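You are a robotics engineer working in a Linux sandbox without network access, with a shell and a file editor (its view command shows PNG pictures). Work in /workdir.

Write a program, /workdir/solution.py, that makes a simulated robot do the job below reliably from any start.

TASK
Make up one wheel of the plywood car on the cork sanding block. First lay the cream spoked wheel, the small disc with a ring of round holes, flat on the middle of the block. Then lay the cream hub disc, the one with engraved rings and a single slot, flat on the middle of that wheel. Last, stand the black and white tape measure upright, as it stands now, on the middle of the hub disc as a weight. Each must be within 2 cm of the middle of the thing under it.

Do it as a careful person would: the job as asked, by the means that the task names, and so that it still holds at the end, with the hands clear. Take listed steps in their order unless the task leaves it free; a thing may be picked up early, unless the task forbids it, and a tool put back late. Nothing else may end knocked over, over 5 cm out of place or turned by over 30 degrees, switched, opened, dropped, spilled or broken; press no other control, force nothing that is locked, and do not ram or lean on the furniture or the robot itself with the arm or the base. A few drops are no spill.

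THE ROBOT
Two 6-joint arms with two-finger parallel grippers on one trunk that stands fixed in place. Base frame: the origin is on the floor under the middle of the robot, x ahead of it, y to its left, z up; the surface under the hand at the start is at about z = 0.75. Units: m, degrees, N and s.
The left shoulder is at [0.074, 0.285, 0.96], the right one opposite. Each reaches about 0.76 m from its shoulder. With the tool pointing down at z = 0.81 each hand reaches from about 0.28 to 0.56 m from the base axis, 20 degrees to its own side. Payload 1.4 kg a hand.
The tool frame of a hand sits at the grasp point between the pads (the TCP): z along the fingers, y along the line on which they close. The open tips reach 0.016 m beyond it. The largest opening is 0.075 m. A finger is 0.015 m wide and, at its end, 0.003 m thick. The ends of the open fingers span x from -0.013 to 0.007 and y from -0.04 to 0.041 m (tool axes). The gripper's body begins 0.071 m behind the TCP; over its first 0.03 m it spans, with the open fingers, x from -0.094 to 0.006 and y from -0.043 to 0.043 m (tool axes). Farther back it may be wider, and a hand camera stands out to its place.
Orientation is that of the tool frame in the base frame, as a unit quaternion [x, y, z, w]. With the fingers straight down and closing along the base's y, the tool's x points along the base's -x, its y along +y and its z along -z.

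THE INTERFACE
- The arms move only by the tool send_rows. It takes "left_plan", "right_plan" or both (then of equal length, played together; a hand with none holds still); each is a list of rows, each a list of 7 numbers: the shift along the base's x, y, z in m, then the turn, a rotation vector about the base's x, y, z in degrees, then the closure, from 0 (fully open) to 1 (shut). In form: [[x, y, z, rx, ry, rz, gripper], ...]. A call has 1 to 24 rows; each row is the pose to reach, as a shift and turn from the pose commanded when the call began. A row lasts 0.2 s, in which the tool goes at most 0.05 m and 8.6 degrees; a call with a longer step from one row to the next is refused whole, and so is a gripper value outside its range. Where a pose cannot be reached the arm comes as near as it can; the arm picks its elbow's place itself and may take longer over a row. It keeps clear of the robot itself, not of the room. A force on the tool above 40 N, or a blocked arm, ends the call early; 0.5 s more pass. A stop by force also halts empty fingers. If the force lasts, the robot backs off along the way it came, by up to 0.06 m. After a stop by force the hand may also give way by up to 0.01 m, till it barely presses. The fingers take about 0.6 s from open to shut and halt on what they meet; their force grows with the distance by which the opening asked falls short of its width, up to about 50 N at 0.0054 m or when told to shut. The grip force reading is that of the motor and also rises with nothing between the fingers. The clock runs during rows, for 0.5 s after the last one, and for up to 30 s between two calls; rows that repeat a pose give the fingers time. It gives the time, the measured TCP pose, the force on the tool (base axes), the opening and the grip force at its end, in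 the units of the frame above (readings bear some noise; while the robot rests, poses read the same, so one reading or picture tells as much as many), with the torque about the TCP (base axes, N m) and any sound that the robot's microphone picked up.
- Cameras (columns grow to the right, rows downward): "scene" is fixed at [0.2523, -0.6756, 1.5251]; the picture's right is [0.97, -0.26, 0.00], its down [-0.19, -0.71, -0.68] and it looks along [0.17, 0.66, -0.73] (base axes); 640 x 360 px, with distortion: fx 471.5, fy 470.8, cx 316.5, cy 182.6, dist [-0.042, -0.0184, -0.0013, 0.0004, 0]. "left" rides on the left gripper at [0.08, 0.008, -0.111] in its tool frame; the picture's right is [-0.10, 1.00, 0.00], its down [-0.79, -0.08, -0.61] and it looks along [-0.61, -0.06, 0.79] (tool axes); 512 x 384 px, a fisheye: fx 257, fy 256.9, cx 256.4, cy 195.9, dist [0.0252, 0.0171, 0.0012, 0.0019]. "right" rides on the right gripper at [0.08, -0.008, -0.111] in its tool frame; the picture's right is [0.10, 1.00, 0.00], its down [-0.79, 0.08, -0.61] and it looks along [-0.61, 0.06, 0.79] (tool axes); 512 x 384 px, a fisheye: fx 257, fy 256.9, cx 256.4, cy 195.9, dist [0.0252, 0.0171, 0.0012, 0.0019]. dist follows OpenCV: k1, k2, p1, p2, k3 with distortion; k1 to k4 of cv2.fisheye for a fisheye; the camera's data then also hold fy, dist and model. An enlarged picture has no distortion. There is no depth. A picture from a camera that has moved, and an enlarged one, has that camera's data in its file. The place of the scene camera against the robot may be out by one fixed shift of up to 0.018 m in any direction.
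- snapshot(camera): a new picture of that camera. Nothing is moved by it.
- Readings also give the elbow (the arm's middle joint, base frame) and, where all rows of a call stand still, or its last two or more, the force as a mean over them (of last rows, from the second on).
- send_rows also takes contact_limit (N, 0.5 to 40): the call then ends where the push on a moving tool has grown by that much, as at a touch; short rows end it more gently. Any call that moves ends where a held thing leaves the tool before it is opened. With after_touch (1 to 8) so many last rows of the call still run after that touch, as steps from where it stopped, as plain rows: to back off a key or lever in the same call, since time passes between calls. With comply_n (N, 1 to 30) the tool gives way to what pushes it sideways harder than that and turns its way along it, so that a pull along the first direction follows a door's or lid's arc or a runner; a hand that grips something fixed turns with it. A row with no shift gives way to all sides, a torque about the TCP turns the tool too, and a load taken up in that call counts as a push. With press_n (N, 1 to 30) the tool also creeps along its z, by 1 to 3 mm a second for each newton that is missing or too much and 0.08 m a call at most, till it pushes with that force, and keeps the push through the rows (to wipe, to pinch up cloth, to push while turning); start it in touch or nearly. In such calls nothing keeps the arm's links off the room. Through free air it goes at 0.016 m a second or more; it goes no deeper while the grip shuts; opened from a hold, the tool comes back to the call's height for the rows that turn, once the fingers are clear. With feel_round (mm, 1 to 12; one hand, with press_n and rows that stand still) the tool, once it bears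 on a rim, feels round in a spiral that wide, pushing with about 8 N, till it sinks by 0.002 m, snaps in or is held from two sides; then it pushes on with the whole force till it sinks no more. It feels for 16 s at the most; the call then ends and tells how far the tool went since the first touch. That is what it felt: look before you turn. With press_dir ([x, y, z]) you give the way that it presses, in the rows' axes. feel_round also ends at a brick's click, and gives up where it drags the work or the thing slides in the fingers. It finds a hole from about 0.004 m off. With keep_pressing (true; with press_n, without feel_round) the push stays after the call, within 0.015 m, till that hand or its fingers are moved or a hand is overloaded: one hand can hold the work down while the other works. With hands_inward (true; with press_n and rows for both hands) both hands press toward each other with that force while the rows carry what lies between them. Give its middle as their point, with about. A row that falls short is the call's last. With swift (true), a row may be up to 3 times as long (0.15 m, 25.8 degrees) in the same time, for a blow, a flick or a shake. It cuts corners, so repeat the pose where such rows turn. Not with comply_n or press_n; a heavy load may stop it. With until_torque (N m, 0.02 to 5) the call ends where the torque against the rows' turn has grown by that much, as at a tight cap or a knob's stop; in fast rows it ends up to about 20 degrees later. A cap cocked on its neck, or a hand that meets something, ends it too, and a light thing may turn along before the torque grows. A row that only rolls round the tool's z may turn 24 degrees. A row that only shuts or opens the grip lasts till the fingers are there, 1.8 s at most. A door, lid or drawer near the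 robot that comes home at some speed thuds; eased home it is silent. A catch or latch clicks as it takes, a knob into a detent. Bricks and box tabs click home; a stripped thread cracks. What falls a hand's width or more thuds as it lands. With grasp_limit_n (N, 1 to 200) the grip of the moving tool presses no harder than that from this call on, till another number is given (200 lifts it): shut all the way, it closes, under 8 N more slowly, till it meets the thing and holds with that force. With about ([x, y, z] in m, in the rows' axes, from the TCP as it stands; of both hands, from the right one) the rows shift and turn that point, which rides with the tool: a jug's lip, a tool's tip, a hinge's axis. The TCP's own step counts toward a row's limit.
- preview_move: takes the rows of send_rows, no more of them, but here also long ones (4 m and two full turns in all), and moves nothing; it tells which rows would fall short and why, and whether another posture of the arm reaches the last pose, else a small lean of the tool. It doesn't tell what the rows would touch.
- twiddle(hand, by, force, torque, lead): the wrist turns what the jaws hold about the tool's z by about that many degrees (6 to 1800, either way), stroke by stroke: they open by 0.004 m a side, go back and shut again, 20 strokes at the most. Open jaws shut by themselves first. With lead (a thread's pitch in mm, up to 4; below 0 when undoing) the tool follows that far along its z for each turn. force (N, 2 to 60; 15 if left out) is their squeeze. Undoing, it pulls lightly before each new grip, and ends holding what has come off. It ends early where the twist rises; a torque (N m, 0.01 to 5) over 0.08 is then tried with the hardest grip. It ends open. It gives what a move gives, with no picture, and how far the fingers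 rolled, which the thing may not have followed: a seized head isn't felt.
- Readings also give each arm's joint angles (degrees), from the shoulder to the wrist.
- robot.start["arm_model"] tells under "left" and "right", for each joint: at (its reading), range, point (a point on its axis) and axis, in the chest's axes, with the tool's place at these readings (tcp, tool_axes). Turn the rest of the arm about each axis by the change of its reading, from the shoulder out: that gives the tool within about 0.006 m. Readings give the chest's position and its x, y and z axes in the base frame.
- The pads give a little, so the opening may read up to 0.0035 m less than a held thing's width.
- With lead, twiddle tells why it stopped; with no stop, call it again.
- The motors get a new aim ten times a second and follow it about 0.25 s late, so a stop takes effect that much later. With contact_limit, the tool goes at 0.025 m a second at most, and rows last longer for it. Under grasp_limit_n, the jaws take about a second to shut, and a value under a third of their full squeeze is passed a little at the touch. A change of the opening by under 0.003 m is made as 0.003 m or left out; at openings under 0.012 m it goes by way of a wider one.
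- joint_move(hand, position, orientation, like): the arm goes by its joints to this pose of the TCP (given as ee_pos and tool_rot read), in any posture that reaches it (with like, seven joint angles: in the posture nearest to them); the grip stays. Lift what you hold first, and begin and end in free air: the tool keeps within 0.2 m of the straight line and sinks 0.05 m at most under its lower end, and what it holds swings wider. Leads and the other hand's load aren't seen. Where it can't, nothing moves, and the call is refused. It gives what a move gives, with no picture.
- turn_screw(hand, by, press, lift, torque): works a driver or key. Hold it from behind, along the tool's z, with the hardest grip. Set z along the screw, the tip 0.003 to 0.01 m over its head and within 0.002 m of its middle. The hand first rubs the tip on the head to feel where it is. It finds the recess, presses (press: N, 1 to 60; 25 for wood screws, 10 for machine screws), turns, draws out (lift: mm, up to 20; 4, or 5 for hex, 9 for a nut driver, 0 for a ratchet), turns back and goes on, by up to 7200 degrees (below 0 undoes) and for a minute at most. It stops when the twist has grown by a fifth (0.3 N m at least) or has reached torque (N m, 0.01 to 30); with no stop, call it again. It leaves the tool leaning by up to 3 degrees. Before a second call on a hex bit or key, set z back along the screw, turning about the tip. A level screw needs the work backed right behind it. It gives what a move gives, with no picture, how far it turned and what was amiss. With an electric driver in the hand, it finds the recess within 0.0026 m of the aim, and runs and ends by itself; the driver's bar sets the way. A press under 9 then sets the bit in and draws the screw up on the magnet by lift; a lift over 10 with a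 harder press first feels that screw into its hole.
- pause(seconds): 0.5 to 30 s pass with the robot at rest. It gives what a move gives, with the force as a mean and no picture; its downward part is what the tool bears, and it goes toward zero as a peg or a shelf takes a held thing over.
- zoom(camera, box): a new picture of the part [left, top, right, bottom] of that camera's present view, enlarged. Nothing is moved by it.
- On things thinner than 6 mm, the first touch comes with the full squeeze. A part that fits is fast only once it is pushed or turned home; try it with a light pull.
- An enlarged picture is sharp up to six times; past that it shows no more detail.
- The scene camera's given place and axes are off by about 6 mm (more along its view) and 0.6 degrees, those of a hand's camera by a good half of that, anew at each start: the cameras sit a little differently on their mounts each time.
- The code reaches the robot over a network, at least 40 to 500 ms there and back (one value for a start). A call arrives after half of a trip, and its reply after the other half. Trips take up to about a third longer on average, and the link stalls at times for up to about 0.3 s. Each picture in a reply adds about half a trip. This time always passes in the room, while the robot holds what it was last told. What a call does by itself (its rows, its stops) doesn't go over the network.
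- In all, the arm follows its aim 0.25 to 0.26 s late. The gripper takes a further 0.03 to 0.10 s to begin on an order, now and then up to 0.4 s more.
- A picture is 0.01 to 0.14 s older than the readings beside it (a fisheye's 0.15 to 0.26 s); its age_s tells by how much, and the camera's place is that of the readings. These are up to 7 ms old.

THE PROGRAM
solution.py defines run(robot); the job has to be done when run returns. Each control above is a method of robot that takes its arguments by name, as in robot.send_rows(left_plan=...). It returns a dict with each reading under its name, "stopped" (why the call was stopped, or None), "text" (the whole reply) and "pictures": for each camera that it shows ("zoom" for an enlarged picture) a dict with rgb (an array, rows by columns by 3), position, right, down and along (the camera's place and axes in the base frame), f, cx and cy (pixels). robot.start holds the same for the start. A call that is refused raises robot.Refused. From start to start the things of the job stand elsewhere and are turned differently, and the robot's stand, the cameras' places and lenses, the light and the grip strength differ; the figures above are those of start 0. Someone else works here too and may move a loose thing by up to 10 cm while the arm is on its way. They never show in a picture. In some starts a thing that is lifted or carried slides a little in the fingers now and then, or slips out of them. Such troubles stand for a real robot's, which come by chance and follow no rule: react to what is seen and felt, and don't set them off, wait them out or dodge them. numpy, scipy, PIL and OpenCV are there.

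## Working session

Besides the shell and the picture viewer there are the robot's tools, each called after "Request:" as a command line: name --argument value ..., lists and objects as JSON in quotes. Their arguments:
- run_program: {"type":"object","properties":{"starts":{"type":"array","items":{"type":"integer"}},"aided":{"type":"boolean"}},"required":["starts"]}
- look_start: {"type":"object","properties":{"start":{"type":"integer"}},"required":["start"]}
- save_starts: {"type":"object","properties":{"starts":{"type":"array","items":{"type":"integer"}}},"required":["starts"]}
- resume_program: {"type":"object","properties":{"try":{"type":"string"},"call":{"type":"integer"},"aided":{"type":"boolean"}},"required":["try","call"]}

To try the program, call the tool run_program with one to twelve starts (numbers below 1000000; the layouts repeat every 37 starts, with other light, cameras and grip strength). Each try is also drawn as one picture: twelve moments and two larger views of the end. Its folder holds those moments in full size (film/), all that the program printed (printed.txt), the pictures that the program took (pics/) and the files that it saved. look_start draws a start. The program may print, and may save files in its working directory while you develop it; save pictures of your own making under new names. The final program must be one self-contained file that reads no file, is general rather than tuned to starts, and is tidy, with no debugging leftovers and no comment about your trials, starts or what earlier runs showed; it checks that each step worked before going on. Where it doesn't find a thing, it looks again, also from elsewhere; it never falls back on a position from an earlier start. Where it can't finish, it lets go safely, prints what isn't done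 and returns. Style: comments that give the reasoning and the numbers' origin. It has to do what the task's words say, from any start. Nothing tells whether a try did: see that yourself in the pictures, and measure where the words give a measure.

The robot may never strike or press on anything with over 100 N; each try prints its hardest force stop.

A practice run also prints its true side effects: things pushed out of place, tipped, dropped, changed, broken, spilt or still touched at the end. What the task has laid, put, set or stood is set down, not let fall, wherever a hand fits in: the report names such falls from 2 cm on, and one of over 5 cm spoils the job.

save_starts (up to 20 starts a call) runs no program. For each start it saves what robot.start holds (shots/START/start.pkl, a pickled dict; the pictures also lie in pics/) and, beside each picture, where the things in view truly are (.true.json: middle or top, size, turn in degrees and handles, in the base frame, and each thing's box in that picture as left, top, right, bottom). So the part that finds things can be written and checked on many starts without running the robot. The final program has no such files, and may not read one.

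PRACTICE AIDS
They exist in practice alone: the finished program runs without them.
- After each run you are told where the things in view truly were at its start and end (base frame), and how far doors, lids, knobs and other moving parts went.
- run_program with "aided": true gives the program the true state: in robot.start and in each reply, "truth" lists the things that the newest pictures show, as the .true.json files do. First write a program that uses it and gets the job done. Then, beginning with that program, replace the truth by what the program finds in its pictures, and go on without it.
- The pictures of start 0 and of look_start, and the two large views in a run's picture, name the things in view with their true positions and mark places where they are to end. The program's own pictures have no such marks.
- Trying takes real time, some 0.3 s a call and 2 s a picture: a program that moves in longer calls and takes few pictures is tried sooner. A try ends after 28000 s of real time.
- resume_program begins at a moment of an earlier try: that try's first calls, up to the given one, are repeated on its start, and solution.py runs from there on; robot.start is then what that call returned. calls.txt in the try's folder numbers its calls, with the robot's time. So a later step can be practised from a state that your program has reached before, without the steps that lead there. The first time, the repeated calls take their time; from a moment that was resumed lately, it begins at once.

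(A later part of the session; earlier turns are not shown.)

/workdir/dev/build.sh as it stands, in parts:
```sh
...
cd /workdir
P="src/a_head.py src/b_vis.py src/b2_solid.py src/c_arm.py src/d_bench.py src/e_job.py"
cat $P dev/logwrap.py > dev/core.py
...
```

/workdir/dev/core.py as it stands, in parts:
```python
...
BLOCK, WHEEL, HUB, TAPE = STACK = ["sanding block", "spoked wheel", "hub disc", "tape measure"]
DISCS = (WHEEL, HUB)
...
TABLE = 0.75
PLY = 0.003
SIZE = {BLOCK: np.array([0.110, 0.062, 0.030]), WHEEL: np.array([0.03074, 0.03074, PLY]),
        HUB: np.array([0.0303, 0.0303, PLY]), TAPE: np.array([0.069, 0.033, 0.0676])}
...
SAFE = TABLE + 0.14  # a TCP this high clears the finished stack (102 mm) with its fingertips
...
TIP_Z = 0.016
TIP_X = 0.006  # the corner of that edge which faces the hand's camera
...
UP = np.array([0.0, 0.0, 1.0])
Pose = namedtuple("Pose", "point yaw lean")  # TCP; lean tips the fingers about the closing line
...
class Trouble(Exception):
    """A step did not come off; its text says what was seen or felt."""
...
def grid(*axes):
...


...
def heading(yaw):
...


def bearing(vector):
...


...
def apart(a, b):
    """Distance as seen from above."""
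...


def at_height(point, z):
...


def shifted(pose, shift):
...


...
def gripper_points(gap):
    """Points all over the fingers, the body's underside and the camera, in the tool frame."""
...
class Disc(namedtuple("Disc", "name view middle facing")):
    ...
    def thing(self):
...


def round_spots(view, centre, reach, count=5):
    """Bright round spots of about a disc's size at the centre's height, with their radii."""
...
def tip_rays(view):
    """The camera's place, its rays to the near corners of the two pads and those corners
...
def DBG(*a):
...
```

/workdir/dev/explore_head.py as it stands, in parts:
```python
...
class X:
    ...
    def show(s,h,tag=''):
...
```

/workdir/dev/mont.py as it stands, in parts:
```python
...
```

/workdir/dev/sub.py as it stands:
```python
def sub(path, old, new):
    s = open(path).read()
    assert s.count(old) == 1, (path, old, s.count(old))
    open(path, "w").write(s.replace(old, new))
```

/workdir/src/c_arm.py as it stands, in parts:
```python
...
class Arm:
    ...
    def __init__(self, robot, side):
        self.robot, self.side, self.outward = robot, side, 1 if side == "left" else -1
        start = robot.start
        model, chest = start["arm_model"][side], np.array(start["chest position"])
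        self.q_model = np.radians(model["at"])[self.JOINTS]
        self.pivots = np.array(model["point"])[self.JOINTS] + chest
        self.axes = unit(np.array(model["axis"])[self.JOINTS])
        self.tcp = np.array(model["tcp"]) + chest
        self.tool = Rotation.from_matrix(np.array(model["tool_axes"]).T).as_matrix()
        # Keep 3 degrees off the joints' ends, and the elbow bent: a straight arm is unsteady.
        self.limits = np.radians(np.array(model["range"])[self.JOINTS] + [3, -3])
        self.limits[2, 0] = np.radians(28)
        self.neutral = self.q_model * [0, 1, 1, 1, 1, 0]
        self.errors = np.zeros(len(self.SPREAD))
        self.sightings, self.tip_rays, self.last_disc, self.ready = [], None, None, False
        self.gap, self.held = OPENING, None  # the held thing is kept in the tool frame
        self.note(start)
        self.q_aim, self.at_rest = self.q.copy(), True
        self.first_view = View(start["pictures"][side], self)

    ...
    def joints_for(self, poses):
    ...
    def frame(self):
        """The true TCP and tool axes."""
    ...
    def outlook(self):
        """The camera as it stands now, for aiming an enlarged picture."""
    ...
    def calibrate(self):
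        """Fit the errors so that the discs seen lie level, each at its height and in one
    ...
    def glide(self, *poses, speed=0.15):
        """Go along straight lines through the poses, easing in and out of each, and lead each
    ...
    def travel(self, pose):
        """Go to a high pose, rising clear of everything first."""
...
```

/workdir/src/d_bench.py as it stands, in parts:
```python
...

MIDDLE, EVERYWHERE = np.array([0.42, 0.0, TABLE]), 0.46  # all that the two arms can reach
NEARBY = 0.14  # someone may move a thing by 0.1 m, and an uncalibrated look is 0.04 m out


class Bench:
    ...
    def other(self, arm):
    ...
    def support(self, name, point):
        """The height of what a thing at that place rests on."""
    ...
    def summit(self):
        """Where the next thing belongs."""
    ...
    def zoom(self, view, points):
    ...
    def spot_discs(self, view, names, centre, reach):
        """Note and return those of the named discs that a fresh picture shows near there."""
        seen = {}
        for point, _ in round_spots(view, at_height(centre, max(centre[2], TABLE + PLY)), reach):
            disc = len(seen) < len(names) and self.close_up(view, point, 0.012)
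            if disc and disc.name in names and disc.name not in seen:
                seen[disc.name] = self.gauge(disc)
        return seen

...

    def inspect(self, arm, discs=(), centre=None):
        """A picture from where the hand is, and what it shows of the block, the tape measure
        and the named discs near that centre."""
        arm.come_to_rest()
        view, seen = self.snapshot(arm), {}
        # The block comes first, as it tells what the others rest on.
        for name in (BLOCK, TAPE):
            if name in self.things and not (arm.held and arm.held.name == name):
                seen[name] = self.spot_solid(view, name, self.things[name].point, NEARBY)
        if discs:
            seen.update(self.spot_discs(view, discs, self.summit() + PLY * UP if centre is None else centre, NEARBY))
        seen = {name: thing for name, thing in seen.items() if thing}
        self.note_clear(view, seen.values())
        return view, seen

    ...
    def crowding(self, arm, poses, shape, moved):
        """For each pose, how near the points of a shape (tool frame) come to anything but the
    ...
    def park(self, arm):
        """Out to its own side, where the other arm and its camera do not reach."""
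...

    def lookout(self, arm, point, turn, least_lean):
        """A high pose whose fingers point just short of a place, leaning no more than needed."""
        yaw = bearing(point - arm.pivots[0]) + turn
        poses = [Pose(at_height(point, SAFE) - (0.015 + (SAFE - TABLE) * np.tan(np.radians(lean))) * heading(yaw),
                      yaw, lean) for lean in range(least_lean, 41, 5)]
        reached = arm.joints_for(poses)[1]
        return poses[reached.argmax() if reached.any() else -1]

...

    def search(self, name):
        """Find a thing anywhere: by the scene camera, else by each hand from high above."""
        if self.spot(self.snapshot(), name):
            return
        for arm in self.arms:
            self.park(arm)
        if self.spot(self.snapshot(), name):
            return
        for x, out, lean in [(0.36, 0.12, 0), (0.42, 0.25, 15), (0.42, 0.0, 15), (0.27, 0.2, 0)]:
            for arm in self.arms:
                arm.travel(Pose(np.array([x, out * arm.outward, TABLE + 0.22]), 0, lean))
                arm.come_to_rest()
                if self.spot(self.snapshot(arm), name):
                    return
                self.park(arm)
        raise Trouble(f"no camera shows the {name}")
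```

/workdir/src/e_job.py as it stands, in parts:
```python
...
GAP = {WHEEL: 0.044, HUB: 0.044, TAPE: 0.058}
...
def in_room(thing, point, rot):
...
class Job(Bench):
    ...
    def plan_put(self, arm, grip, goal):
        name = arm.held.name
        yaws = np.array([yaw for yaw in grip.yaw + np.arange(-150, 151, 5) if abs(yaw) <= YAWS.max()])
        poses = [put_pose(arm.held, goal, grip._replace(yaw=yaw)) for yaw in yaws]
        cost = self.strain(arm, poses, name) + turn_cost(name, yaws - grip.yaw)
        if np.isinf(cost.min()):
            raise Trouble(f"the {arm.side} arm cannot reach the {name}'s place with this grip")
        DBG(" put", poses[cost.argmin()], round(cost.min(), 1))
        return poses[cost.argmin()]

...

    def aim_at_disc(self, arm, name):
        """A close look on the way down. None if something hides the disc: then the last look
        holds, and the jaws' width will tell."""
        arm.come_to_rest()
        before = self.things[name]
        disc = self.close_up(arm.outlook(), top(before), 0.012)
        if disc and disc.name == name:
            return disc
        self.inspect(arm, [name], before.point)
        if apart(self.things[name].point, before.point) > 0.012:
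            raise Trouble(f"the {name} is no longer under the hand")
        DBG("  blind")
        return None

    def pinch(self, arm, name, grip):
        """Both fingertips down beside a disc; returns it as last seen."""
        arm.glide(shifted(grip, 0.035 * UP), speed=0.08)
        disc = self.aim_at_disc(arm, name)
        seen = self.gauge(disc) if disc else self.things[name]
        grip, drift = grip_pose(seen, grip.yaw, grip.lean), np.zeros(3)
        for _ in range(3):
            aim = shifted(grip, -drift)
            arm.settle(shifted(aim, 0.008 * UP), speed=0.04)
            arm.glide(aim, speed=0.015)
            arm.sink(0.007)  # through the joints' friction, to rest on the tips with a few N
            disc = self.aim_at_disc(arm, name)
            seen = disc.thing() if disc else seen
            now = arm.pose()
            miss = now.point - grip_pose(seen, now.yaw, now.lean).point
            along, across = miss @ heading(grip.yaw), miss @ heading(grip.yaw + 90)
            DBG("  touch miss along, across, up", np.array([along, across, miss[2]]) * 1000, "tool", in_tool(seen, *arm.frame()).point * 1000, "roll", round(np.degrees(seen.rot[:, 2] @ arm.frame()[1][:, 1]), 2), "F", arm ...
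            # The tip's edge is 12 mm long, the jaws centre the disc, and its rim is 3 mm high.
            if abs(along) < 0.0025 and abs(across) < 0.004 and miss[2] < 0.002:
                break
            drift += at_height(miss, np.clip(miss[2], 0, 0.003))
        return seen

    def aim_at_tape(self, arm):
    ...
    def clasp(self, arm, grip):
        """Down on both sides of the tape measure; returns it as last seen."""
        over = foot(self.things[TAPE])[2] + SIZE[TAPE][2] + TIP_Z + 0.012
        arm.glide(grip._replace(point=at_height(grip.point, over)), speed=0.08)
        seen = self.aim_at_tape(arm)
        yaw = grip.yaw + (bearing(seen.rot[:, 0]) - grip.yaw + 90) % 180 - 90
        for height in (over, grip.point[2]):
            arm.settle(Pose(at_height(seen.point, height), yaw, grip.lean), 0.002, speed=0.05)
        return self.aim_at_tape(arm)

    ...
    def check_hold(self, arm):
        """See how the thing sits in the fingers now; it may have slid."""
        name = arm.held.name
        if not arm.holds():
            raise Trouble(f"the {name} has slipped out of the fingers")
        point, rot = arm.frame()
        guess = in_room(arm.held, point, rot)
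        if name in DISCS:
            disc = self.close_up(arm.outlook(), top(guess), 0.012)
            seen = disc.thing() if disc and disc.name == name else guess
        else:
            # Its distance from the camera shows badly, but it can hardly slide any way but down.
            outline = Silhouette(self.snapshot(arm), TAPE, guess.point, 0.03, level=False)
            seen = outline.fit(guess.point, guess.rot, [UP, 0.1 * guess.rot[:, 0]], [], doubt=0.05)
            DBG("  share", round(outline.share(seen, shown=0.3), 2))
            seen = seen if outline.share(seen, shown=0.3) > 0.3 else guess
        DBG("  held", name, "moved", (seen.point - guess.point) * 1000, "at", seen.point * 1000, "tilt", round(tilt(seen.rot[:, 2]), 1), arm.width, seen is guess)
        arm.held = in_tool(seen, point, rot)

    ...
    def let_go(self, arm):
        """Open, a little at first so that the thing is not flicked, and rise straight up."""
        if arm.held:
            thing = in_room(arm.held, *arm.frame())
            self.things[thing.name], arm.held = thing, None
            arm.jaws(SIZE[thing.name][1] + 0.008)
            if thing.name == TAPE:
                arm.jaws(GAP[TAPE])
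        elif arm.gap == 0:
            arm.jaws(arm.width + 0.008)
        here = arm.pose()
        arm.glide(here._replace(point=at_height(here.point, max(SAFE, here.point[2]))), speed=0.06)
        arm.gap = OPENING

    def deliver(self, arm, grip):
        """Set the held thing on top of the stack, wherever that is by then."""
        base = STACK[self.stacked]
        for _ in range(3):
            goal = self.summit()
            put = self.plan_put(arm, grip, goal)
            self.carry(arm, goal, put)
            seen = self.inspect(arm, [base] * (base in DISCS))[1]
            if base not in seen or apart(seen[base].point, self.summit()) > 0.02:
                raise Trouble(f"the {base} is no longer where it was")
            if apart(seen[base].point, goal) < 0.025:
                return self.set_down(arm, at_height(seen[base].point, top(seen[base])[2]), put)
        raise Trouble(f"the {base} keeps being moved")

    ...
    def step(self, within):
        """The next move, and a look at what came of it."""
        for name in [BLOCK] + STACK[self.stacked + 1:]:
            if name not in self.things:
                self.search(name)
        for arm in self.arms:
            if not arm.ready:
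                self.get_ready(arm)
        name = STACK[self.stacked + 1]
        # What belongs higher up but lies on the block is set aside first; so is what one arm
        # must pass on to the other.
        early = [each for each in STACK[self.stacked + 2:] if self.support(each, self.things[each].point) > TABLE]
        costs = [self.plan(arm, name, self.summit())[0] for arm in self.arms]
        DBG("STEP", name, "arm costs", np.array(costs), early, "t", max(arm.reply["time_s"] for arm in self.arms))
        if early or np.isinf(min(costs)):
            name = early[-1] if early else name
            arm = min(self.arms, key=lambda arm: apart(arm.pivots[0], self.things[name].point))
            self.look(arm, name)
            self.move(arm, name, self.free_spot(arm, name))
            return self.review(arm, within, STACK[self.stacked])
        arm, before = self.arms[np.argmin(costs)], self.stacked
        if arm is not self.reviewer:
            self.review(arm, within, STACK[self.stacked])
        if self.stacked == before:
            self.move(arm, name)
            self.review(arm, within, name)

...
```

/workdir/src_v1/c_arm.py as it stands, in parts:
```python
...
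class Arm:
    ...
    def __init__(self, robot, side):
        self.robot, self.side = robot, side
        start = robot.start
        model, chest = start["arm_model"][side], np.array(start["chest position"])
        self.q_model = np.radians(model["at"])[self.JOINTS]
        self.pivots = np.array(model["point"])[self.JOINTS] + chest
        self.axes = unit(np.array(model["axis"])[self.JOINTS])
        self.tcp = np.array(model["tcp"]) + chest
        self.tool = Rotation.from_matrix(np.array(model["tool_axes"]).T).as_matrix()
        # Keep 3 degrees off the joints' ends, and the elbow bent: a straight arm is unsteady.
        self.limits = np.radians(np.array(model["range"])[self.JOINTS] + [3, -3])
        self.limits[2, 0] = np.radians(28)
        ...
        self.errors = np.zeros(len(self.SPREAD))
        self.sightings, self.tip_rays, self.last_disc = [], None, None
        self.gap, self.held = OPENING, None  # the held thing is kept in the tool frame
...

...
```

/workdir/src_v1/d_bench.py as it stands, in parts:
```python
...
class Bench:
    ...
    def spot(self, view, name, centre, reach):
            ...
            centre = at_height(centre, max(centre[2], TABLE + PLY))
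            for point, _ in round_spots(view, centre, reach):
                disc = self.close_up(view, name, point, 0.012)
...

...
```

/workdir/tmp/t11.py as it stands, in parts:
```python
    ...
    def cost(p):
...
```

Request:
run_program --starts '[14,15,18,19,20,21,22,23]' --aided true

```text
start 14: the program ran to its end; ended at 255 s after 191 calls; force stops 0; side effects: none; picture: runs/013_start14/film.png
truly, at the start (base frame, m): spoked wheel middle [0.499, -0.056, 0.751], turned -8.0 degrees; sanding block middle [0.38, -0.095, 0.765], turned 155.0 degrees; hub disc middle [0.473, 0.012, 0.751], turned -150.0 degrees; tape measure middle [0.487, 0.282, 0.783], turned 0.0 degrees; wing mirror middle [0.566, 0.239, 0.751], turned 40.0 degrees; side panel middle [0.585, 0.14, 0.807], turned 18.0 degrees; windscreen frame middle [0.585, 0.168, 0.789], turned 108.0 degrees; steering wheel middle [0.588, 0.154, 0.771], turned 108.0 degrees; side panel middle [0.58, 0.156, 0.757], turned 18.0 degrees; spent plywood sheet middle [0.57, 0.375, 0.751], turned 7.0 degrees; axle bar middle [0.58, -0.2, 0.751], turned -90.0 degrees; bulkhead middle [0.608, 0.148, 0.78], turned 108.0 degrees; belly plate middle [0.622, 0.223, 0.751], turned -78.0 degrees; dashboard middle [0.566, 0.091, 0.751], turned -109.0 degrees; boot lid middle [0.629, 0.229, 0.757], turned -74.0 degrees; bonnet middle [0.628, 0.218, 0.76], turned -89.0 degrees
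truly, at the end (base frame, m): spoked wheel middle [0.38, -0.093, 0.781], turned -8.0 degrees; sanding block middle [0.38, -0.095, 0.765], turned 155.0 degrees; tape measure middle [0.379, -0.093, 0.819], turned 0.0 degrees; display base middle [0.505, -0.555, 0.756], turned -90.0 degrees; instruction sheet middle [0.525, 0.565, 0.75], its own corners [[0.415, 0.631, 0.75], [0.426, 0.484, 0.751], [0.635, 0.498, 0.75], [0.625, 0.646, 0.75]], 100% lying open; spent plywood sheet middle [0.57, 0.375, 0.751], turned 7.0 degrees; rear bumper middle [0.579, -0.3, 0.751], turned -90.0 degrees; front bumper middle [0.609, -0.36, 0.751], turned -90.0 degrees; wing mirror middle [0.566, 0.239, 0.751], turned 40.0 degrees; axle bar middle [0.58, -0.2, 0.751], turned -90.0 degrees; windscreen frame middle [0.585, 0.168, 0.789], turned 108.0 degrees; side panel middle [0.585, 0.14, 0.807], turned 18.0 degrees; side panel middle [0.58, 0.156, 0.757], turned 18.0 degrees; belly plate middle [0.622, 0.223, 0.751], turned -78.0 degrees; boot lid middle [0.629, 0.229, 0.757], turned -74.0 degrees
done

start 15: the program ran to its end; ended at 245 s after 180 calls; force stops 0; side effects: none; picture: runs/013_start15/film.png
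truly, at the start (base frame, m): spoked wheel middle [0.375, -0.069, 0.751], turned 121.0 degrees; sanding block middle [0.374, 0.064, 0.765], turned -147.0 degrees; hub disc middle [0.506, -0.013, 0.751], turned -3.0 degrees; tape measure middle [0.468, 0.23, 0.783], turned 0.0 degrees; side panel middle [0.585, 0.14, 0.807], turned 18.0 degrees; wing mirror middle [0.566, 0.239, 0.751], turned 40.0 degrees; windscreen frame middle [0.585, 0.168, 0.789], turned 108.0 degrees; side panel middle [0.58, 0.156, 0.757], turned 18.0 degrees; steering wheel middle [0.588, 0.154, 0.771], turned 108.0 degrees; steering column middle [0.598, 0.156, 0.771], turned 18.0 degrees; dashboard middle [0.566, 0.091, 0.751], turned -109.0 degrees; bulkhead middle [0.608, 0.148, 0.78], turned 108.0 degrees; axle bar middle [0.58, -0.2, 0.751], turned -90.0 degrees; floor plate middle [0.597, -0.049, 0.754], turned -123.0 degrees; seat side middle [0.592, -0.026, 0.751], turned -68.0 degrees; console rib middle [0.59, 0.09, 0.751], turned -99.0 degrees
truly, at the end (base frame, m): spoked wheel middle [0.373, 0.063, 0.781], turned 121.0 degrees; sanding block middle [0.374, 0.064, 0.765], turned -147.0 degrees; hub disc middle [0.372, 0.063, 0.784], turned -3.0 degrees; tape measure middle [0.375, 0.062, 0.819], turned 1.0 degrees; display base middle [0.505, -0.555, 0.756], turned -90.0 degrees; spent plywood sheet middle [0.57, 0.375, 0.751], turned 7.0 degrees; rear bumper middle [0.579, -0.3, 0.751], turned -90.0 degrees; front bumper middle [0.609, -0.36, 0.751], turned -90.0 degrees; wing mirror middle [0.566, 0.239, 0.751], turned 40.0 degrees; axle bar middle [0.58, -0.2, 0.751], turned -90.0 degrees; windscreen frame middle [0.585, 0.168, 0.789], turned 108.0 degrees; side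 panel middle [0.585, 0.14, 0.807], turned 18.0 degrees; side panel middle [0.58, 0.156, 0.757], turned 18.0 degrees; belly plate middle [0.622, 0.223, 0.751], turned -78.0 degrees
done

start 18: the program ran to its end; ended at 202 s after 165 calls; force stops 0; side effects: none; picture: runs/013_start18/film.png
truly, at the start (base frame, m): spoked wheel middle [0.5, -0.234, 0.751], turned 60.0 degrees; sanding block middle [0.386, -0.084, 0.765], turned -51.0 degrees; hub disc middle [0.546, -0.169, 0.751], turned -51.0 degrees; tape measure middle [0.374, 0.018, 0.783], turned 0.0 degrees; axle bar middle [0.58, -0.25, 0.751], turned -90.0 degrees; rear bumper middle [0.579, -0.35, 0.751], turned -90.0 degrees; side panel middle [0.585, 0.09, 0.807], turned 18.0 degrees; dashboard middle [0.566, 0.041, 0.751], turned -109.0 degrees; windscreen frame middle [0.585, 0.118, 0.789], turned 108.0 degrees; side panel middle [0.58, 0.106, 0.757], turned 18.0 degrees; console rib middle [0.59, 0.04, 0.751], turned -99.0 degrees; nose panel middle [0.631, -0.25, 0.751], turned -90.0 degrees; floor plate middle [0.597, -0.099, 0.754], turned -123.0 degrees; seat side middle [0.592, -0.076, 0.751], turned -68.0 degrees; front bumper middle [0.609, -0.41, 0.751], turned -90.0 degrees; wing mirror middle [0.605, -0.04, 0.751], turned -116.0 degrees
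truly, at the end (base frame, m): spoked wheel middle [0.386, -0.086, 0.781], turned 60.0 degrees; sanding block middle [0.386, -0.084, 0.765], turned -51.0 degrees; hub disc middle [0.386, -0.084, 0.784], turned -52.0 degrees; tape measure middle [0.387, -0.084, 0.819], turned 0.0 degrees; display base middle [0.505, -0.605, 0.756], turned -90.0 degrees; spent plywood sheet middle [0.57, 0.325, 0.751], turned 7.0 degrees; rear bumper middle [0.579, -0.35, 0.751], turned -90.0 degrees; front bumper middle [0.609, -0.41, 0.751], turned -90.0 degrees; axle bar middle [0.58, -0.25, 0.751], turned -90.0 degrees; wing mirror middle [0.566, 0.189, 0.751], turned 40.0 degrees; nose panel middle [0.631, -0.25, 0.751], turned -90.0 degrees; wood chip middle [0.478, -0.076, 0.751], turned -102.0 degrees
done

start 19: the program ran to its end; ended at 245 s after 207 calls; force stops 0; side effects: none; picture: runs/013_start19/film.png
truly, at the start (base frame, m): spoked wheel middle [0.536, -0.087, 0.751], turned -30.0 degrees; sanding block middle [0.369, -0.056, 0.765], turned -63.0 degrees; hub disc middle [0.469, -0.037, 0.751], turned -175.0 degrees; tape measure middle [0.418, 0.086, 0.783], turned 0.0 degrees; side panel middle [0.585, 0.09, 0.807], turned 18.0 degrees; windscreen frame middle [0.585, 0.118, 0.789], turned 108.0 degrees; wing mirror middle [0.566, 0.189, 0.751], turned 40.0 degrees; side panel middle [0.58, 0.106, 0.757], turned 18.0 degrees; steering wheel middle [0.588, 0.104, 0.771], turned 108.0 degrees; steering column middle [0.598, 0.106, 0.771], turned 18.0 degrees; dashboard middle [0.566, 0.041, 0.751], turned -109.0 degrees; bulkhead middle [0.608, 0.098, 0.78], turned 108.0 degrees; axle bar middle [0.58, -0.25, 0.751], turned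 -90.0 degrees; console rib middle [0.59, 0.04, 0.751], turned -99.0 degrees; floor plate middle [0.597, -0.099, 0.754], turned -123.0 degrees; seat side middle [0.592, -0.076, 0.751], turned -68.0 degrees
truly, at the end (base frame, m): spoked wheel middle [0.369, -0.057, 0.781], turned -33.0 degrees; sanding block middle [0.369, -0.056, 0.765], turned -63.0 degrees; hub disc middle [0.37, -0.057, 0.784], turned -175.0 degrees; tape measure middle [0.375, -0.06, 0.819], turned 0.0 degrees; instruction sheet middle [0.525, 0.515, 0.75], its own corners [[0.415, 0.581, 0.75], [0.426, 0.434, 0.751], [0.635, 0.448, 0.75], [0.625, 0.596, 0.75]], 100% lying open; display base middle [0.505, -0.605, 0.756], turned -90.0 degrees; rear bumper middle [0.579, -0.35, 0.751], turned -90.0 degrees; spent plywood sheet middle [0.57, 0.325, 0.751], turned 7.0 degrees; front bumper middle [0.609, -0.41, 0.751], turned -90.0 degrees; axle bar middle [0.58, -0.25, 0.751], turned -90.0 degrees; wing mirror middle [0.566, 0.189, 0.751], turned 40.0 degrees
Trouble: the right arm stopped in row 9 (right hand): the held thing left the tool; the commanded pose is now the measured one
done

start 20: the program ran to its end; ended at 235 s after 180 calls; force stops 0; side effects: none; picture: runs/013_start20/film.png
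truly, at the start (base frame, m): spoked wheel middle [0.401, -0.189, 0.751], turned 63.0 degrees; sanding block middle [0.401, -0.091, 0.765], turned -128.0 degrees; hub disc middle [0.526, -0.189, 0.751], turned 119.0 degrees; tape measure middle [0.447, 0.057, 0.783], turned 0.0 degrees; side panel middle [0.585, 0.04, 0.807], turned 18.0 degrees; windscreen frame middle [0.585, 0.068, 0.789], turned 108.0 degrees; side panel middle [0.58, 0.056, 0.757], turned 18.0 degrees; dashboard middle [0.566, -0.009, 0.751], turned -109.0 degrees; steering wheel middle [0.588, 0.054, 0.771], turned 108.0 degrees; wing mirror middle [0.566, 0.139, 0.751], turned 40.0 degrees; bulkhead middle [0.608, 0.048, 0.78], turned 108.0 degrees; console rib middle [0.59, -0.01, 0.751], turned -99.0 degrees; axle bar middle [0.58, -0.3, 0.751], turned -90.0 degrees; belly plate middle [0.622, 0.123, 0.751], turned -78.0 degrees; bonnet middle [0.628, 0.118, 0.76], turned -89.0 degrees; boot lid middle [0.629, 0.129, 0.757], turned -74.0 degrees
truly, at the end (base frame, m): spoked wheel middle [0.354, -0.036, 0.781], turned 63.0 degrees; sanding block middle [0.355, -0.036, 0.765], turned -122.0 degrees; hub disc middle [0.355, -0.036, 0.784], turned 119.0 degrees; tape measure middle [0.357, -0.036, 0.819], turned -2.0 degrees; instruction sheet middle [0.525, 0.465, 0.75], its own corners [[0.415, 0.531, 0.75], [0.426, 0.384, 0.751], [0.635, 0.398, 0.75], [0.625, 0.546, 0.75]], 100% lying open; rear bumper middle [0.579, -0.4, 0.751], turned -90.0 degrees; display base middle [0.505, -0.655, 0.756], turned -90.0 degrees; axle bar middle [0.58, -0.3, 0.751], turned -90.0 degrees; spent plywood sheet middle [0.57, 0.275, 0.751], turned 7.0 degrees; front bumper middle [0.609, -0.46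, 0.751], turned -90.0 degrees; nose panel middle [0.631, -0.3, 0.751], turned -90.0 degrees
done

start 21: the program ran to its end; ended at 277 s after 230 calls; force stops 0; side effects: none; picture: runs/013_start21/film.png
truly, at the start (base frame, m): spoked wheel middle [0.524, -0.027, 0.751], turned 150.0 degrees; sanding block middle [0.424, -0.014, 0.765], turned 77.0 degrees; hub disc middle [0.519, 0.077, 0.751], turned -95.0 degrees; tape measure middle [0.377, 0.28, 0.783], turned 0.0 degrees; side panel middle [0.585, 0.14, 0.807], turned 18.0 degrees; seat side middle [0.592, -0.026, 0.751], turned -68.0 degrees; floor plate middle [0.597, -0.049, 0.754], turned -123.0 degrees; windscreen frame middle [0.585, 0.168, 0.789], turned 108.0 degrees; wing mirror middle [0.566, 0.239, 0.751], turned 40.0 degrees; axle bar middle [0.58, -0.2, 0.751], turned -90.0 degrees; side panel middle [0.58, 0.156, 0.757], turned 18.0 degrees; steering wheel middle [0.588, 0.154, 0.771], turned 108.0 degrees; dashboard middle [0.566, 0.091, 0.751], turned -109.0 degrees; bulkhead middle [0.608, 0.148, 0.78], turned 108.0 degrees; spent plywood sheet middle [0.57, 0.375, 0.751], turned 7.0 degrees; console rib middle [0.59, 0.09, 0.751], turned -99.0 degrees
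truly, at the end (base frame, m): spoked wheel middle [0.524, -0.027, 0.751], turned 150.0 degrees; sanding block middle [0.424, -0.014, 0.765], turned 77.0 degrees; hub disc middle [0.519, 0.077, 0.751], turned -95.0 degrees; tape measure middle [0.377, 0.28, 0.783], turned 0.0 degrees; display base middle [0.505, -0.555, 0.756], turned -90.0 degrees; instruction sheet middle [0.525, 0.565, 0.75], its own corners [[0.415, 0.631, 0.75], [0.426, 0.484, 0.751], [0.635, 0.498, 0.75], [0.625, 0.646, 0.75]], 100% lying open; spent plywood sheet middle [0.57, 0.375, 0.751], turned 7.0 degrees; rear bumper middle [0.579, -0.3, 0.751], turned -90.0 degrees; front bumper middle [0.609, -0.36, 0.751], turned -90.0 degrees; wing mirror middle [0.566, 0.239, 0.751], turned 40.0 degrees; axle bar middle [0.58, -0.2, 0.751], turned -90.0 degrees; windscreen frame middle [0.585, 0.168, 0.789], turned 108.0 degrees; side panel middle [0.585, 0.14, 0.807], turned 18.0 degrees
Trouble: the hub disc is no longer where it was
Trouble: the hub disc is no longer where it was
Trouble: the hub disc is no longer where it was
Trouble: the hub disc is no longer where it was
Trouble: the hub disc is no longer where it was
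Trouble: the hub disc is no longer where it was
Trouble: the hub disc is no longer where it was
Trouble: the hub disc is no longer where it was
Trouble: the hub disc is no longer where it was
Trouble: the hub disc is no longer where it was
Trouble: the hub disc is no longer where it was
Trouble: the hub disc is no longer where it was
not done

start 22: the program ran to its end; ended at 216 s after 179 calls; force stops 0; side effects: none; picture: runs/013_start22/film.png
truly, at the start (base frame, m): spoked wheel middle [0.516, -0.204, 0.751], turned -53.0 degrees; sanding block middle [0.367, -0.132, 0.765], turned 63.0 degrees; hub disc middle [0.48, -0.021, 0.751], turned -89.0 degrees; tape measure middle [0.373, 0.192, 0.783], turned 0.0 degrees; side panel middle [0.585, 0.04, 0.807], turned 18.0 degrees; windscreen frame middle [0.585, 0.068, 0.789], turned 108.0 degrees; display base middle [0.505, -0.655, 0.756], turned -90.0 degrees; side panel middle [0.58, 0.056, 0.757], turned 18.0 degrees; steering wheel middle [0.588, 0.054, 0.771], turned 108.0 degrees; dashboard middle [0.566, -0.009, 0.751], turned -109.0 degrees; steering column middle [0.598, 0.056, 0.771], turned 18.0 degrees; bulkhead middle [0.608, 0.048, 0.78], turned 108.0 degrees; console rib middle [0.59, -0.01, 0.751], turned -99.0 degrees; rear bumper middle [0.579, -0.4, 0.751], turned -90.0 degrees; spent plywood sheet middle [0.57, 0.275, 0.751], turned 7.0 degrees; belly plate middle [0.622, 0.123, 0.751], turned -78.0 degrees
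truly, at the end (base frame, m): spoked wheel middle [0.365, -0.129, 0.781], turned -53.0 degrees; sanding block middle [0.367, -0.131, 0.765], turned 63.0 degrees; hub disc middle [0.366, -0.131, 0.784], turned -88.0 degrees; tape measure middle [0.364, -0.129, 0.819], turned 1.0 degrees; instruction sheet middle [0.525, 0.465, 0.75], its own corners [[0.415, 0.531, 0.75], [0.426, 0.384, 0.751], [0.635, 0.398, 0.75], [0.625, 0.546, 0.75]], 100% lying open; rear bumper middle [0.579, -0.4, 0.751], turned -90.0 degrees; display base middle [0.505, -0.655, 0.756], turned -90.0 degrees; spent plywood sheet middle [0.57, 0.275, 0.751], turned 7.0 degrees; axle bar middle [0.58, -0.3, 0.751], turned -90.0 degrees; front bumper middle [0.609, -0.46, 0.751], turned -90.0 degrees; nose panel middle [0.631, -0.3, 0.751], turned -90.0 degrees
done

start 23: the program ran to its end; ended at 263 s after 165 calls; force stops 0; side effects: none; picture: runs/013_start23/film.png
truly, at the start (base frame, m): spoked wheel middle [0.535, -0.077, 0.751], turned -102.0 degrees; sanding block middle [0.395, -0.014, 0.765], turned 52.0 degrees; hub disc middle [0.486, -0.125, 0.751], turned -54.0 degrees; tape measure middle [0.441, 0.212, 0.783], turned 0.0 degrees; side panel middle [0.585, 0.09, 0.807], turned 18.0 degrees; windscreen frame middle [0.585, 0.118, 0.789], turned 108.0 degrees; wing mirror middle [0.566, 0.189, 0.751], turned 40.0 degrees; side panel middle [0.58, 0.106, 0.757], turned 18.0 degrees; steering wheel middle [0.588, 0.104, 0.771], turned 108.0 degrees; steering column middle [0.598, 0.106, 0.771], turned 18.0 degrees; bulkhead middle [0.608, 0.098, 0.78], turned 108.0 degrees; dashboard middle [0.566, 0.041, 0.751], turned -109.0 degrees; console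 rib middle [0.59, 0.04, 0.751], turned -99.0 degrees; belly plate middle [0.622, 0.173, 0.751], turned -78.0 degrees; bonnet middle [0.628, 0.168, 0.76], turned -89.0 degrees; boot lid middle [0.629, 0.179, 0.757], turned -74.0 degrees
truly, at the end (base frame, m): spoked wheel middle [0.392, -0.015, 0.781], turned -100.0 degrees; sanding block middle [0.395, -0.014, 0.765], turned 52.0 degrees; hub disc middle [0.391, -0.015, 0.784], turned -54.0 degrees; tape measure middle [0.388, -0.014, 0.819], turned 1.0 degrees; instruction sheet middle [0.525, 0.515, 0.75], its own corners [[0.415, 0.581, 0.75], [0.426, 0.434, 0.751], [0.635, 0.448, 0.75], [0.625, 0.596, 0.75]], 100% lying open; display base middle [0.505, -0.605, 0.756], turned -90.0 degrees; rear bumper middle [0.579, -0.35, 0.751], turned -90.0 degrees; spent plywood sheet middle [0.57, 0.325, 0.751], turned 7.0 degrees; front bumper middle [0.609, -0.41, 0.751], turned -90.0 degrees; axle bar middle [0.58, -0.25, 0.751], turned -90.0 degrees; wing mirror middle [0.566, 0.189, 0.751], turned 40.0 degrees; nose panel middle [0.631, -0.25, 0.751], turned -90.0 degrees
done
```

```bash
cd /workdir && python dev/events.py 013; grep -v "solid\|tips" runs/013_start19/out.txt | grep -B9 -A8 Trouble | cut -c1-150; echo; head -24 runs/013_start21/out.txt | cut -c1-140; grep -H "held tape" runs/013_*/out.txt | sed 's/runs.013_//; s/.out.txt//; s/held tape measure//' | cut -c1-100
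```

```text
013_start14 
013_start15 
013_start18 99-100 hub disc [-2. -1.  0.] 0d
013_start19 69 STOP stopped in row 9 (right hand): the held thing left the tool; the commanded pose 
013_start20 50-51 sanding block [-46.  55.   0.] 6d
013_start21 
013_start22 102-103 hub disc [4. 1. 1.] 1d
013_start23 62-63 spoked wheel [1. 3. 0.] 1d
[48]  review 2 [100.9  19.8 -13.8] tilt 0.1 cream 0
[53] disc right spoked wheel raw [536.9 -87.1 752.1] 0.22 cal [537.  -87.  752.4] 0.18 True
[53]  grip right 4.3 [535.9 -87.4 766.4] 20 15
[57] disc right spoked wheel raw [537.6 -86.  752. ] 0.2 cal [537.5 -86.  752.2] 0.13 True
[65]   touch miss along, across, up [ 0.4 -1.7  0.4] tool [ 3.4  1.7 15.6] roll -0.07 F [-1.0, 0.7, 4.4]
[66]   width 0.03
[66]  put Pose(point=array([ 0.4, -0.1,  0.8]), yaw=19.865506846245715, lean=15.152327502583711) 1.1
[66]   routes [4.9 5.9 2.6 3.1 3.9 4.9]
[68]   held spoked wheel moved [0. 0. 0.] at [535.8 -86.2 811.4] tilt 0.5 0.03 True
Trouble: the right arm stopped in row 9 (right hand): the held thing left the tool; the commanded pose is now the measured one
[71] STEP spoked wheel arm costs [2. 0.] [] t 85.6
[75] disc right hub disc raw [468.3 -35.7 753. ] 0.15 cal [468.4 -35.8 753. ] 0.13 True
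[76] disc right spoked wheel raw [460.4 -97.4 752.1] 0.12 cal [460.3 -97.4 752.3] 0.12 True
[76]  review 1 [ 92.5 -42.1 -14.2] tilt 0.1 cream 3
[81] disc right spoked wheel raw [461.  -98.4 753.1] 0.24 cal [461.  -98.5 753.1] 0.23 True
[81]  grip right 0.2 [462.  -98.3 766.1] 10 0
[85] disc right spoked wheel raw [461.5 -96.9 753.2] 0.32 cal [461.2 -97.  753.1] 0.24 True
[96]   touch miss along, across, up [-0.2 -1.2 -0.4] tool [ 0.9  1.1 14.1] roll 0.33 F [-4.0, -0.5, 2.9]

[1] solid scene sanding block [412.5 -23.7 765. ] 77 0.61
[7] solid scene tape measure [369.2 270.5 783.8] -3 0.36
[10] tips left True [ 1.8 -0.4 -5.5]
[13] solid left sanding block [423.9 -18.2 765. ] 76 0.82
[14] disc left hub disc raw [522.4  70.6 755.8] 1.49 cal [518.6  72.  753. ] 0.0 True
[17] solid left sanding block [421.3 -16.8 765. ] 76 0.93
[18] disc left hub disc raw [519.1  72.5 754.3] 0.24 cal [518.9  72.3 753.6] 0.04 True
[22] solid left sanding block [422.8 -17.3 765. ] 76 0.75
Trouble: the hub disc is no longer where it was
[32] solid left sanding block [420.9 -14.7 765. ] 76 0.81
[33] disc left hub disc raw [519.   72.3 752.4] 0.06 cal [519.   72.4 752.6] 0.03 True
[36] solid left sanding block [421.2 -16.6 765. ] 76 0.94
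[37] disc left hub disc raw [519.1  72.6 753.8] 0.03 cal [519.3  72.7 753.6] 0.02 True
[40] solid left sanding block [423.1 -17.  765. ] 76 0.74
Trouble: the hub disc is no longer where it was
[50] solid left sanding block [421.3 -15.2 765. ] 76 0.82
[51] disc left hub disc raw [519.5  72.9 752.4] 0.03 cal [519.6  73.1 752.5] 0.03 True
[54] solid left sanding block [421.5 -16.5 765. ] 76 0.93
[55] disc left hub disc raw [519.3  73.1 753.3] 0.02 cal [519.4  73.2 753.2] 0.02 True
[58] solid left sanding block [423.6 -17.8 765. ] -103 0.75
Trouble: the hub disc is no longer where it was
[68] solid left sanding block [421.5 -16.1 765. ] 77 0.82
[69] disc left hub disc raw [519.2  72.9 753. ] 0.06 cal [519.2  72.8 753. ] 0.05 True
[72] solid left sanding block [421.4 -16.7 765. ] 76 0.91
start14:[155]    moved [-1.1  0.   2.6] at [482.1 282.4 833.5] tilt 0.8 0.0317 False
start14:[160]    moved [-0.7  0.   0.6] at [382.3  -4.5 834.4] tilt 0.4 0.0317 False
start14:[162]    moved [-0.9  0.  -0.7] at [379.1 -94.3 850.3] tilt 0.3 0.0317 False
start15:[152]    moved [-0.3  0.   3.7] at [465.8 227.6 834.1] tilt 0.4 0.0318 False
start15:[157]    moved [-0.4  0.  -1.6] at [370.2 155.5 830.7] tilt 0.1 0.0318 False
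start15:[159]    moved [-0.9  0.  -0.2] at [368.7  59.9 849.6] tilt 0.1 0.0318 False
start18:[141]    moved [-0.6  0.   0.4] at [376.2  18.1 830.2] tilt 0.3 0.0317 False
start18:[146]    moved [-0.3  0.   0.5] at [385.2   9.  831.8] tilt 0.2 0.0317 False
start18:[148]    moved [-1.   0.   1.1] at [386.4 -82.2 849.1] tilt 0.2 0.0317 False
start19:[178]    moved [0.  0.  2.3] at [417.6  73.9 833.3] tilt 0.0 0.032 False
start19:[183]    moved [-0.2  0.  -0.1] at [371.1  23.8 833.1] tilt 0.3 0.032 False
start19:[185]    moved [-0.5  0.  -2.3] at [368.8 -70.1 848.6] tilt 0.5 0.032 False
start20:[152]    moved [-1.7  0.   4. ] at [445.1  58.3 834.5] tilt 0.6 0.0323 False
start20:[157]    moved [-0.9  0.   0.5] at [357.5  56.  831.9] tilt 0.8 0.0323 False
start20:[159]    moved [-0.8  0.  -0.4] at [354.6 -35.4 848.8] tilt 0.4 0.0323 False
start22:[150]    moved [ 0.6  0.  -0.5] at [366.5 196.  831.9] tilt 0.7 0.0319 False
start22:[155]    moved [ 0.7  0.  -1.1] at [354.8 -27.8 831.9] tilt 0.8 0.0319 False
start22:[157]    moved [ 0.1  0.  -1.6] at [ 363.3 -129.8  849.1] tilt 0.7 0.0319 False
start23:[143]    moved [0.7 0.  0.7] at [440.8 209.9 851.1] tilt 0.2 0.0317 False
start23:[148]    moved [ 0.3  0.  -1. ] at [389.5  85.1 850.3] tilt 0.1 0.0317 False
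start23:[150]    moved [-0.4 -0.  -2.3] at [386.1 -14.5 848.6] tilt 0.1 0.0317 False
```

```bash
cd /workdir && python dev/pic.py tmp/a.png 4 380 013_start19:65,68 013_start21:22,23,24 013_start19:98,99,100; python - <<'EOF'
import pickle
log = pickle.load(open("/workdir/runs/013_start19/log.pkl", "rb"))
for i in range(64, 72):
    n, k, r = log[i]
    print(i, n, r.get("time_s"), r.get("right_ee_pos"), r.get("right_gripper_width"), r.get("right_grip_force"), [(t["centre"], t.get("tilt")) for t in r.get("truth") or [] if t["name"] == "spoked wheel"])
EOF
grep -h "held [sh]" runs/013_*/out.txt | cut -c1-110 | awk '{print $NF, $(NF-1), $(NF-2)}' | tr '\n' ';'
```

```text
64 pause 73.7 [0.5368, -0.0867, 0.7688] 0.044 0.0 [([0.536, -0.087, 0.751], 0)]
65 zoom None None None None [([0.536, -0.087, 0.751], 0)]
66 send_rows 76.2 [0.5368, -0.0863, 0.7688] 0.03 5.7 [([0.537, -0.088, 0.751], 0)]
67 send_rows 78.6 [0.5354, -0.0863, 0.8297] 0.03 6.4 [([0.535, -0.089, 0.811], 0)]
68 zoom None None None None [([0.535, -0.089, 0.811], 0)]
69 send_rows 82.3 [0.4053, -0.1042, 0.8337] 0.0 36.7 [([0.461, -0.099, 0.751], 0)]
70 send_rows 83.7 [0.4055, -0.1045, 0.8336] 0.0392 0.2 [([0.461, -0.099, 0.751], 0)]
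71 send_rows 85.6 [0.4043, -0.1055, 0.8912] 0.0392 0.1 [([0.461, -0.099, 0.751], 0)]
False 0.0301 0.6;False 0.0301 0.4;False 0.0295 0.4;False 0.0295 0.4;False 0.03 0.5;False 0.03 0.4;True 0.0296 0.4;False 0.0296 0.2;False 0.0295 0.5;False 0.0295 0.4;False 0.0295 0.7;False 0.0295 0.3;True 0.03 0.5;False 0.0296 0.5;False 0.0296 0.2;True 0.0296 0.9;True 0.0296 0.6;False 0.0301 0.4;False 0.0301 0.3;False 0.0301 0.3;False 0.0294 0.2;False 0.0294 0.3;False 0.0301 0.2;False 0.0301 0.7;False 0.0295 0.6;True 0.0295 0.4;False 0.03 0.3;False 0.03 0.1;False 0.0295 0.8;False 0.0295 0.6;
```

View /workdir/tmp/a.png

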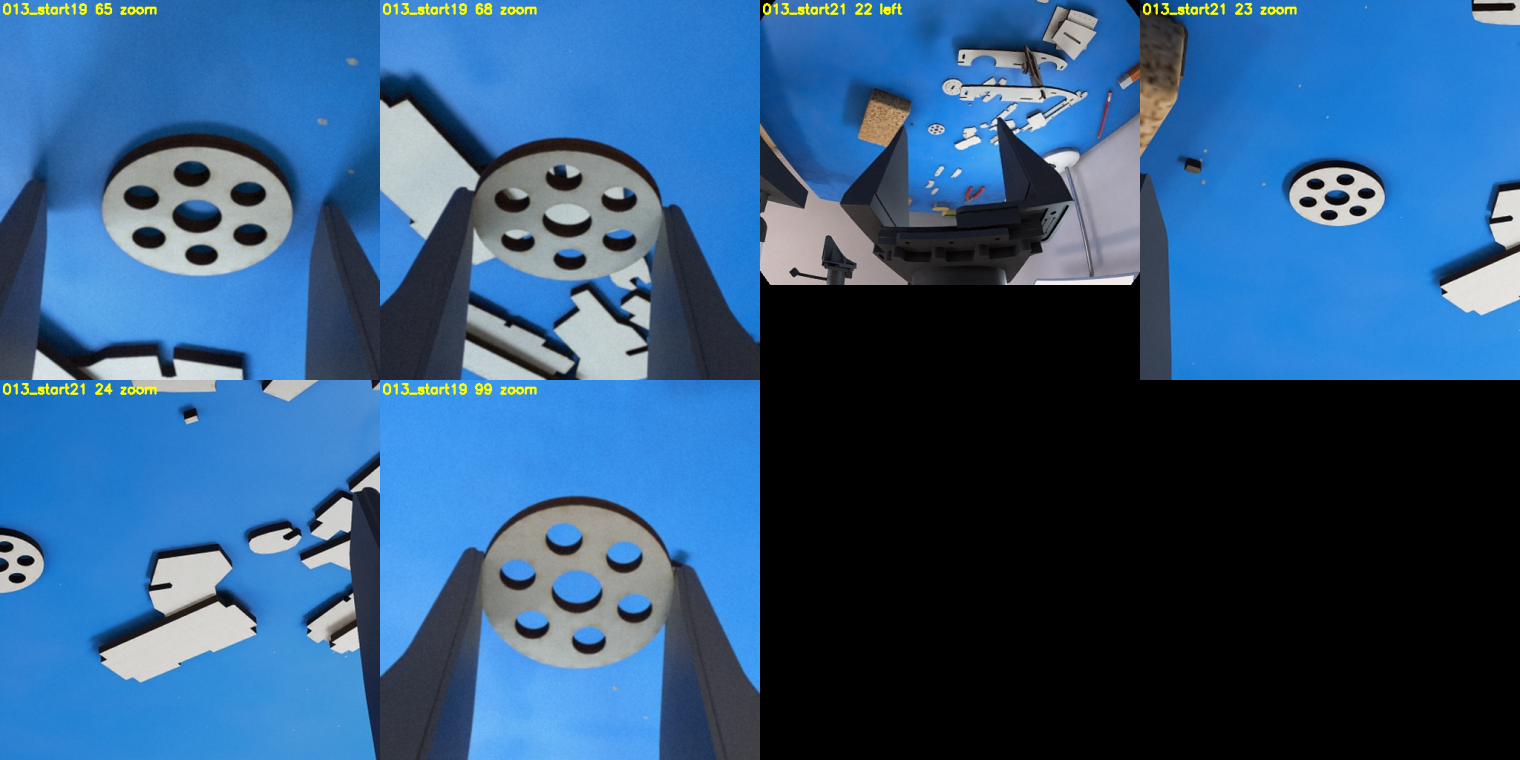

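```bash
cd /workdir && PYTHONPATH=dev python - <<'EOF'
from sub import sub
s = open("src/d_bench.py").read()
a, b = s.index("    def lookout(self"), s.index("    def search(self")
s = s[:a] + '''    def look_from(self, arm, name, turn, least_lean):
        """Inspect a thing from a high pose whose fingers point just short of it, turned by so
        much from the arm's own direction and leaning no more than the reach needs."""
        point = self.things[name].point
        yaw = bearing(point - arm.pivots[0]) + turn
        poses = [Pose(at_height(point, SAFE) - (0.015 + (SAFE - TABLE) * np.tan(np.radians(lean))) * heading(yaw),
                      yaw, lean) for lean in range(least_lean, 41, 5)]
        reached = arm.joints_for(poses)[1]
        self.park(self.other(arm))
        arm.travel(poses[reached.argmax() if reached.any() else -1])
        # Halfway up the block, the discs on it and those on the mat both seem near their size.
        return self.inspect(arm, DISCS if name == BLOCK else [name] * (name in DISCS), point)

    def look(self, arm, name, also=None):
        """Look at a thing from one side after another, till it and the other named one show.
        Returns the last picture that shows it, with all that is in that picture."""
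        found = None
        for side in SIDES[:3]:
            before = self.things[name].point
            view, seen = self.look_from(arm, name, *side)
            if name in seen:
                found = view, seen
                # If it was moved meanwhile, this was a look from far aside, which is not exact.
                if (also or name) in seen and apart(seen[name].point, before) < 0.04:
                    break
        if not found:
            del self.things[name]
            raise Trouble(f"the {name} is no longer where it was")
        return found

    def get_ready(self, arm):
        """Calibrate an arm: on its fingertips against bare mat, then on a disc from three sides."""
        for out in (0.3, 0.2, 0.1, 0.4):
            if arm.tip_rays is None:
                self.park(self.other(arm))
                arm.travel(Pose(np.array([0.27, out * arm.outward, SAFE]), 0, 0))
                point, rot = arm.frame()
                tips = point + grid([TIP_X], [-0.05, 0.05], [TIP_Z]) @ rot.T
                arm.tip_rays = tip_rays(self.zoom(arm.outlook(), tips))
                arm.calibrate()
                DBG("tips", arm.side, arm.tip_rays is not None, arm.errors[12:] * 1000)
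        for name in sorted(DISCS, key=lambda name: apart(self.things[name].point, arm.pivots[0])):
            for side in SIDES:
                if len(arm.sightings) >= 3:
                    return
                self.look_from(arm, name, *side)
        for name in DISCS:
            del self.things[name]
        raise Trouble(f"the {arm.side} hand's camera shows no disc where it was")

''' + s[b:]
open("src/d_bench.py", "w").write(s)
sub("src/d_bench.py", """an uncalibrated look is 0.04 m out
""", """an uncalibrated look is 0.04 m out
SIDES = [(0, 0), (40, 10), (-40, 20), (20, 25), (-20, 5)]  # the hand's turn and lean for a look
""")
sub("src/d_bench.py", "def inspect(self, arm, discs=(), centre=None):", "def inspect(self, arm, discs, centre):")
sub("src/d_bench.py", "self.summit() + PLY * UP if centre is None else centre", "centre")
sub("src/d_bench.py", "round_spots(view, at_height(centre, max(centre[2], TABLE + PLY)), reach)", "round_spots(view, centre, reach)")
sub("src/d_bench.py", "np.array([0.42, 0.0, TABLE]), 0.46", "np.array([0.42, 0.0, TABLE + PLY]), 0.46")
sub("src/c_arm.py", "self.sightings, self.tip_rays, self.last_disc, self.ready = [], None, None, False", "self.sightings, self.tip_rays, self.last_disc = [], None, None")
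sub("src/e_job.py", "            if not arm.ready:\n", "            if len(arm.sightings) < 3:\n")
sub("src/e_job.py", "self.inspect(arm, [base] * (base in DISCS))[1]", "self.inspect(arm, [base] * (base in DISCS), goal)[1]")
sub("src/e_job.py", "[UP, 0.1 * guess.rot[:, 0]], [], doubt=0.05)", "[UP], [], doubt=0.05)")
sub("src/e_job.py", """            thing = in_room(arm.held, *arm.frame())
            self.things[thing.name], arm.held = thing, None
""", """            thing = in_room(arm.held, *arm.frame())
            height = self.support(thing.name, thing.point) + SIZE[thing.name][2] / 2  # even if it fell
            self.things[thing.name], arm.held = thing._replace(point=at_height(thing.point, height)), None
""")
sub("src/e_job.py", """    def aim_at_disc(self, arm, name):
""", """    def check_room(self, arm, name, grip):
        \"\"\"Before the fingers go down: has the block or the tape measure been moved into their way?\"\"\"
        before, shape = dict(self.things), gripper_points(GAP[name])
        planned = self.crowding(arm, [grip], shape, name)[0]
        seen = self.inspect(arm, [], grip.point)[1]
        moved = [each for each in seen if apart(seen[each].point, before[each].point) > 0.025]
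        if moved and (name in moved or self.crowding(arm, [grip], shape, name)[0] > planned + 5):
            raise Trouble(f"the {moved[0]} has been moved")

    def aim_at_disc(self, arm, name):
""")
sub("src/e_job.py", """        arm.glide(shifted(grip, 0.035 * UP), speed=0.08)
""", """        arm.glide(shifted(grip, 0.035 * UP), speed=0.08)
        self.check_room(arm, name, grip)
""")
sub("src/e_job.py", """        seen = self.aim_at_tape(arm)
        yaw""", """        self.check_room(arm, TAPE, grip)
        seen = self.aim_at_tape(arm)
        yaw""")
sub("src/e_job.py", """DBG(" put", poses[cost.argmin()], round(cost.min(), 1))""", """DBG(" put", poses[cost.argmin()].point * 1000, round(poses[cost.argmin()].yaw), round(cost.min(), 1))""")
EOF
bash dev/build.sh
```

```text
1362 solution.py
```

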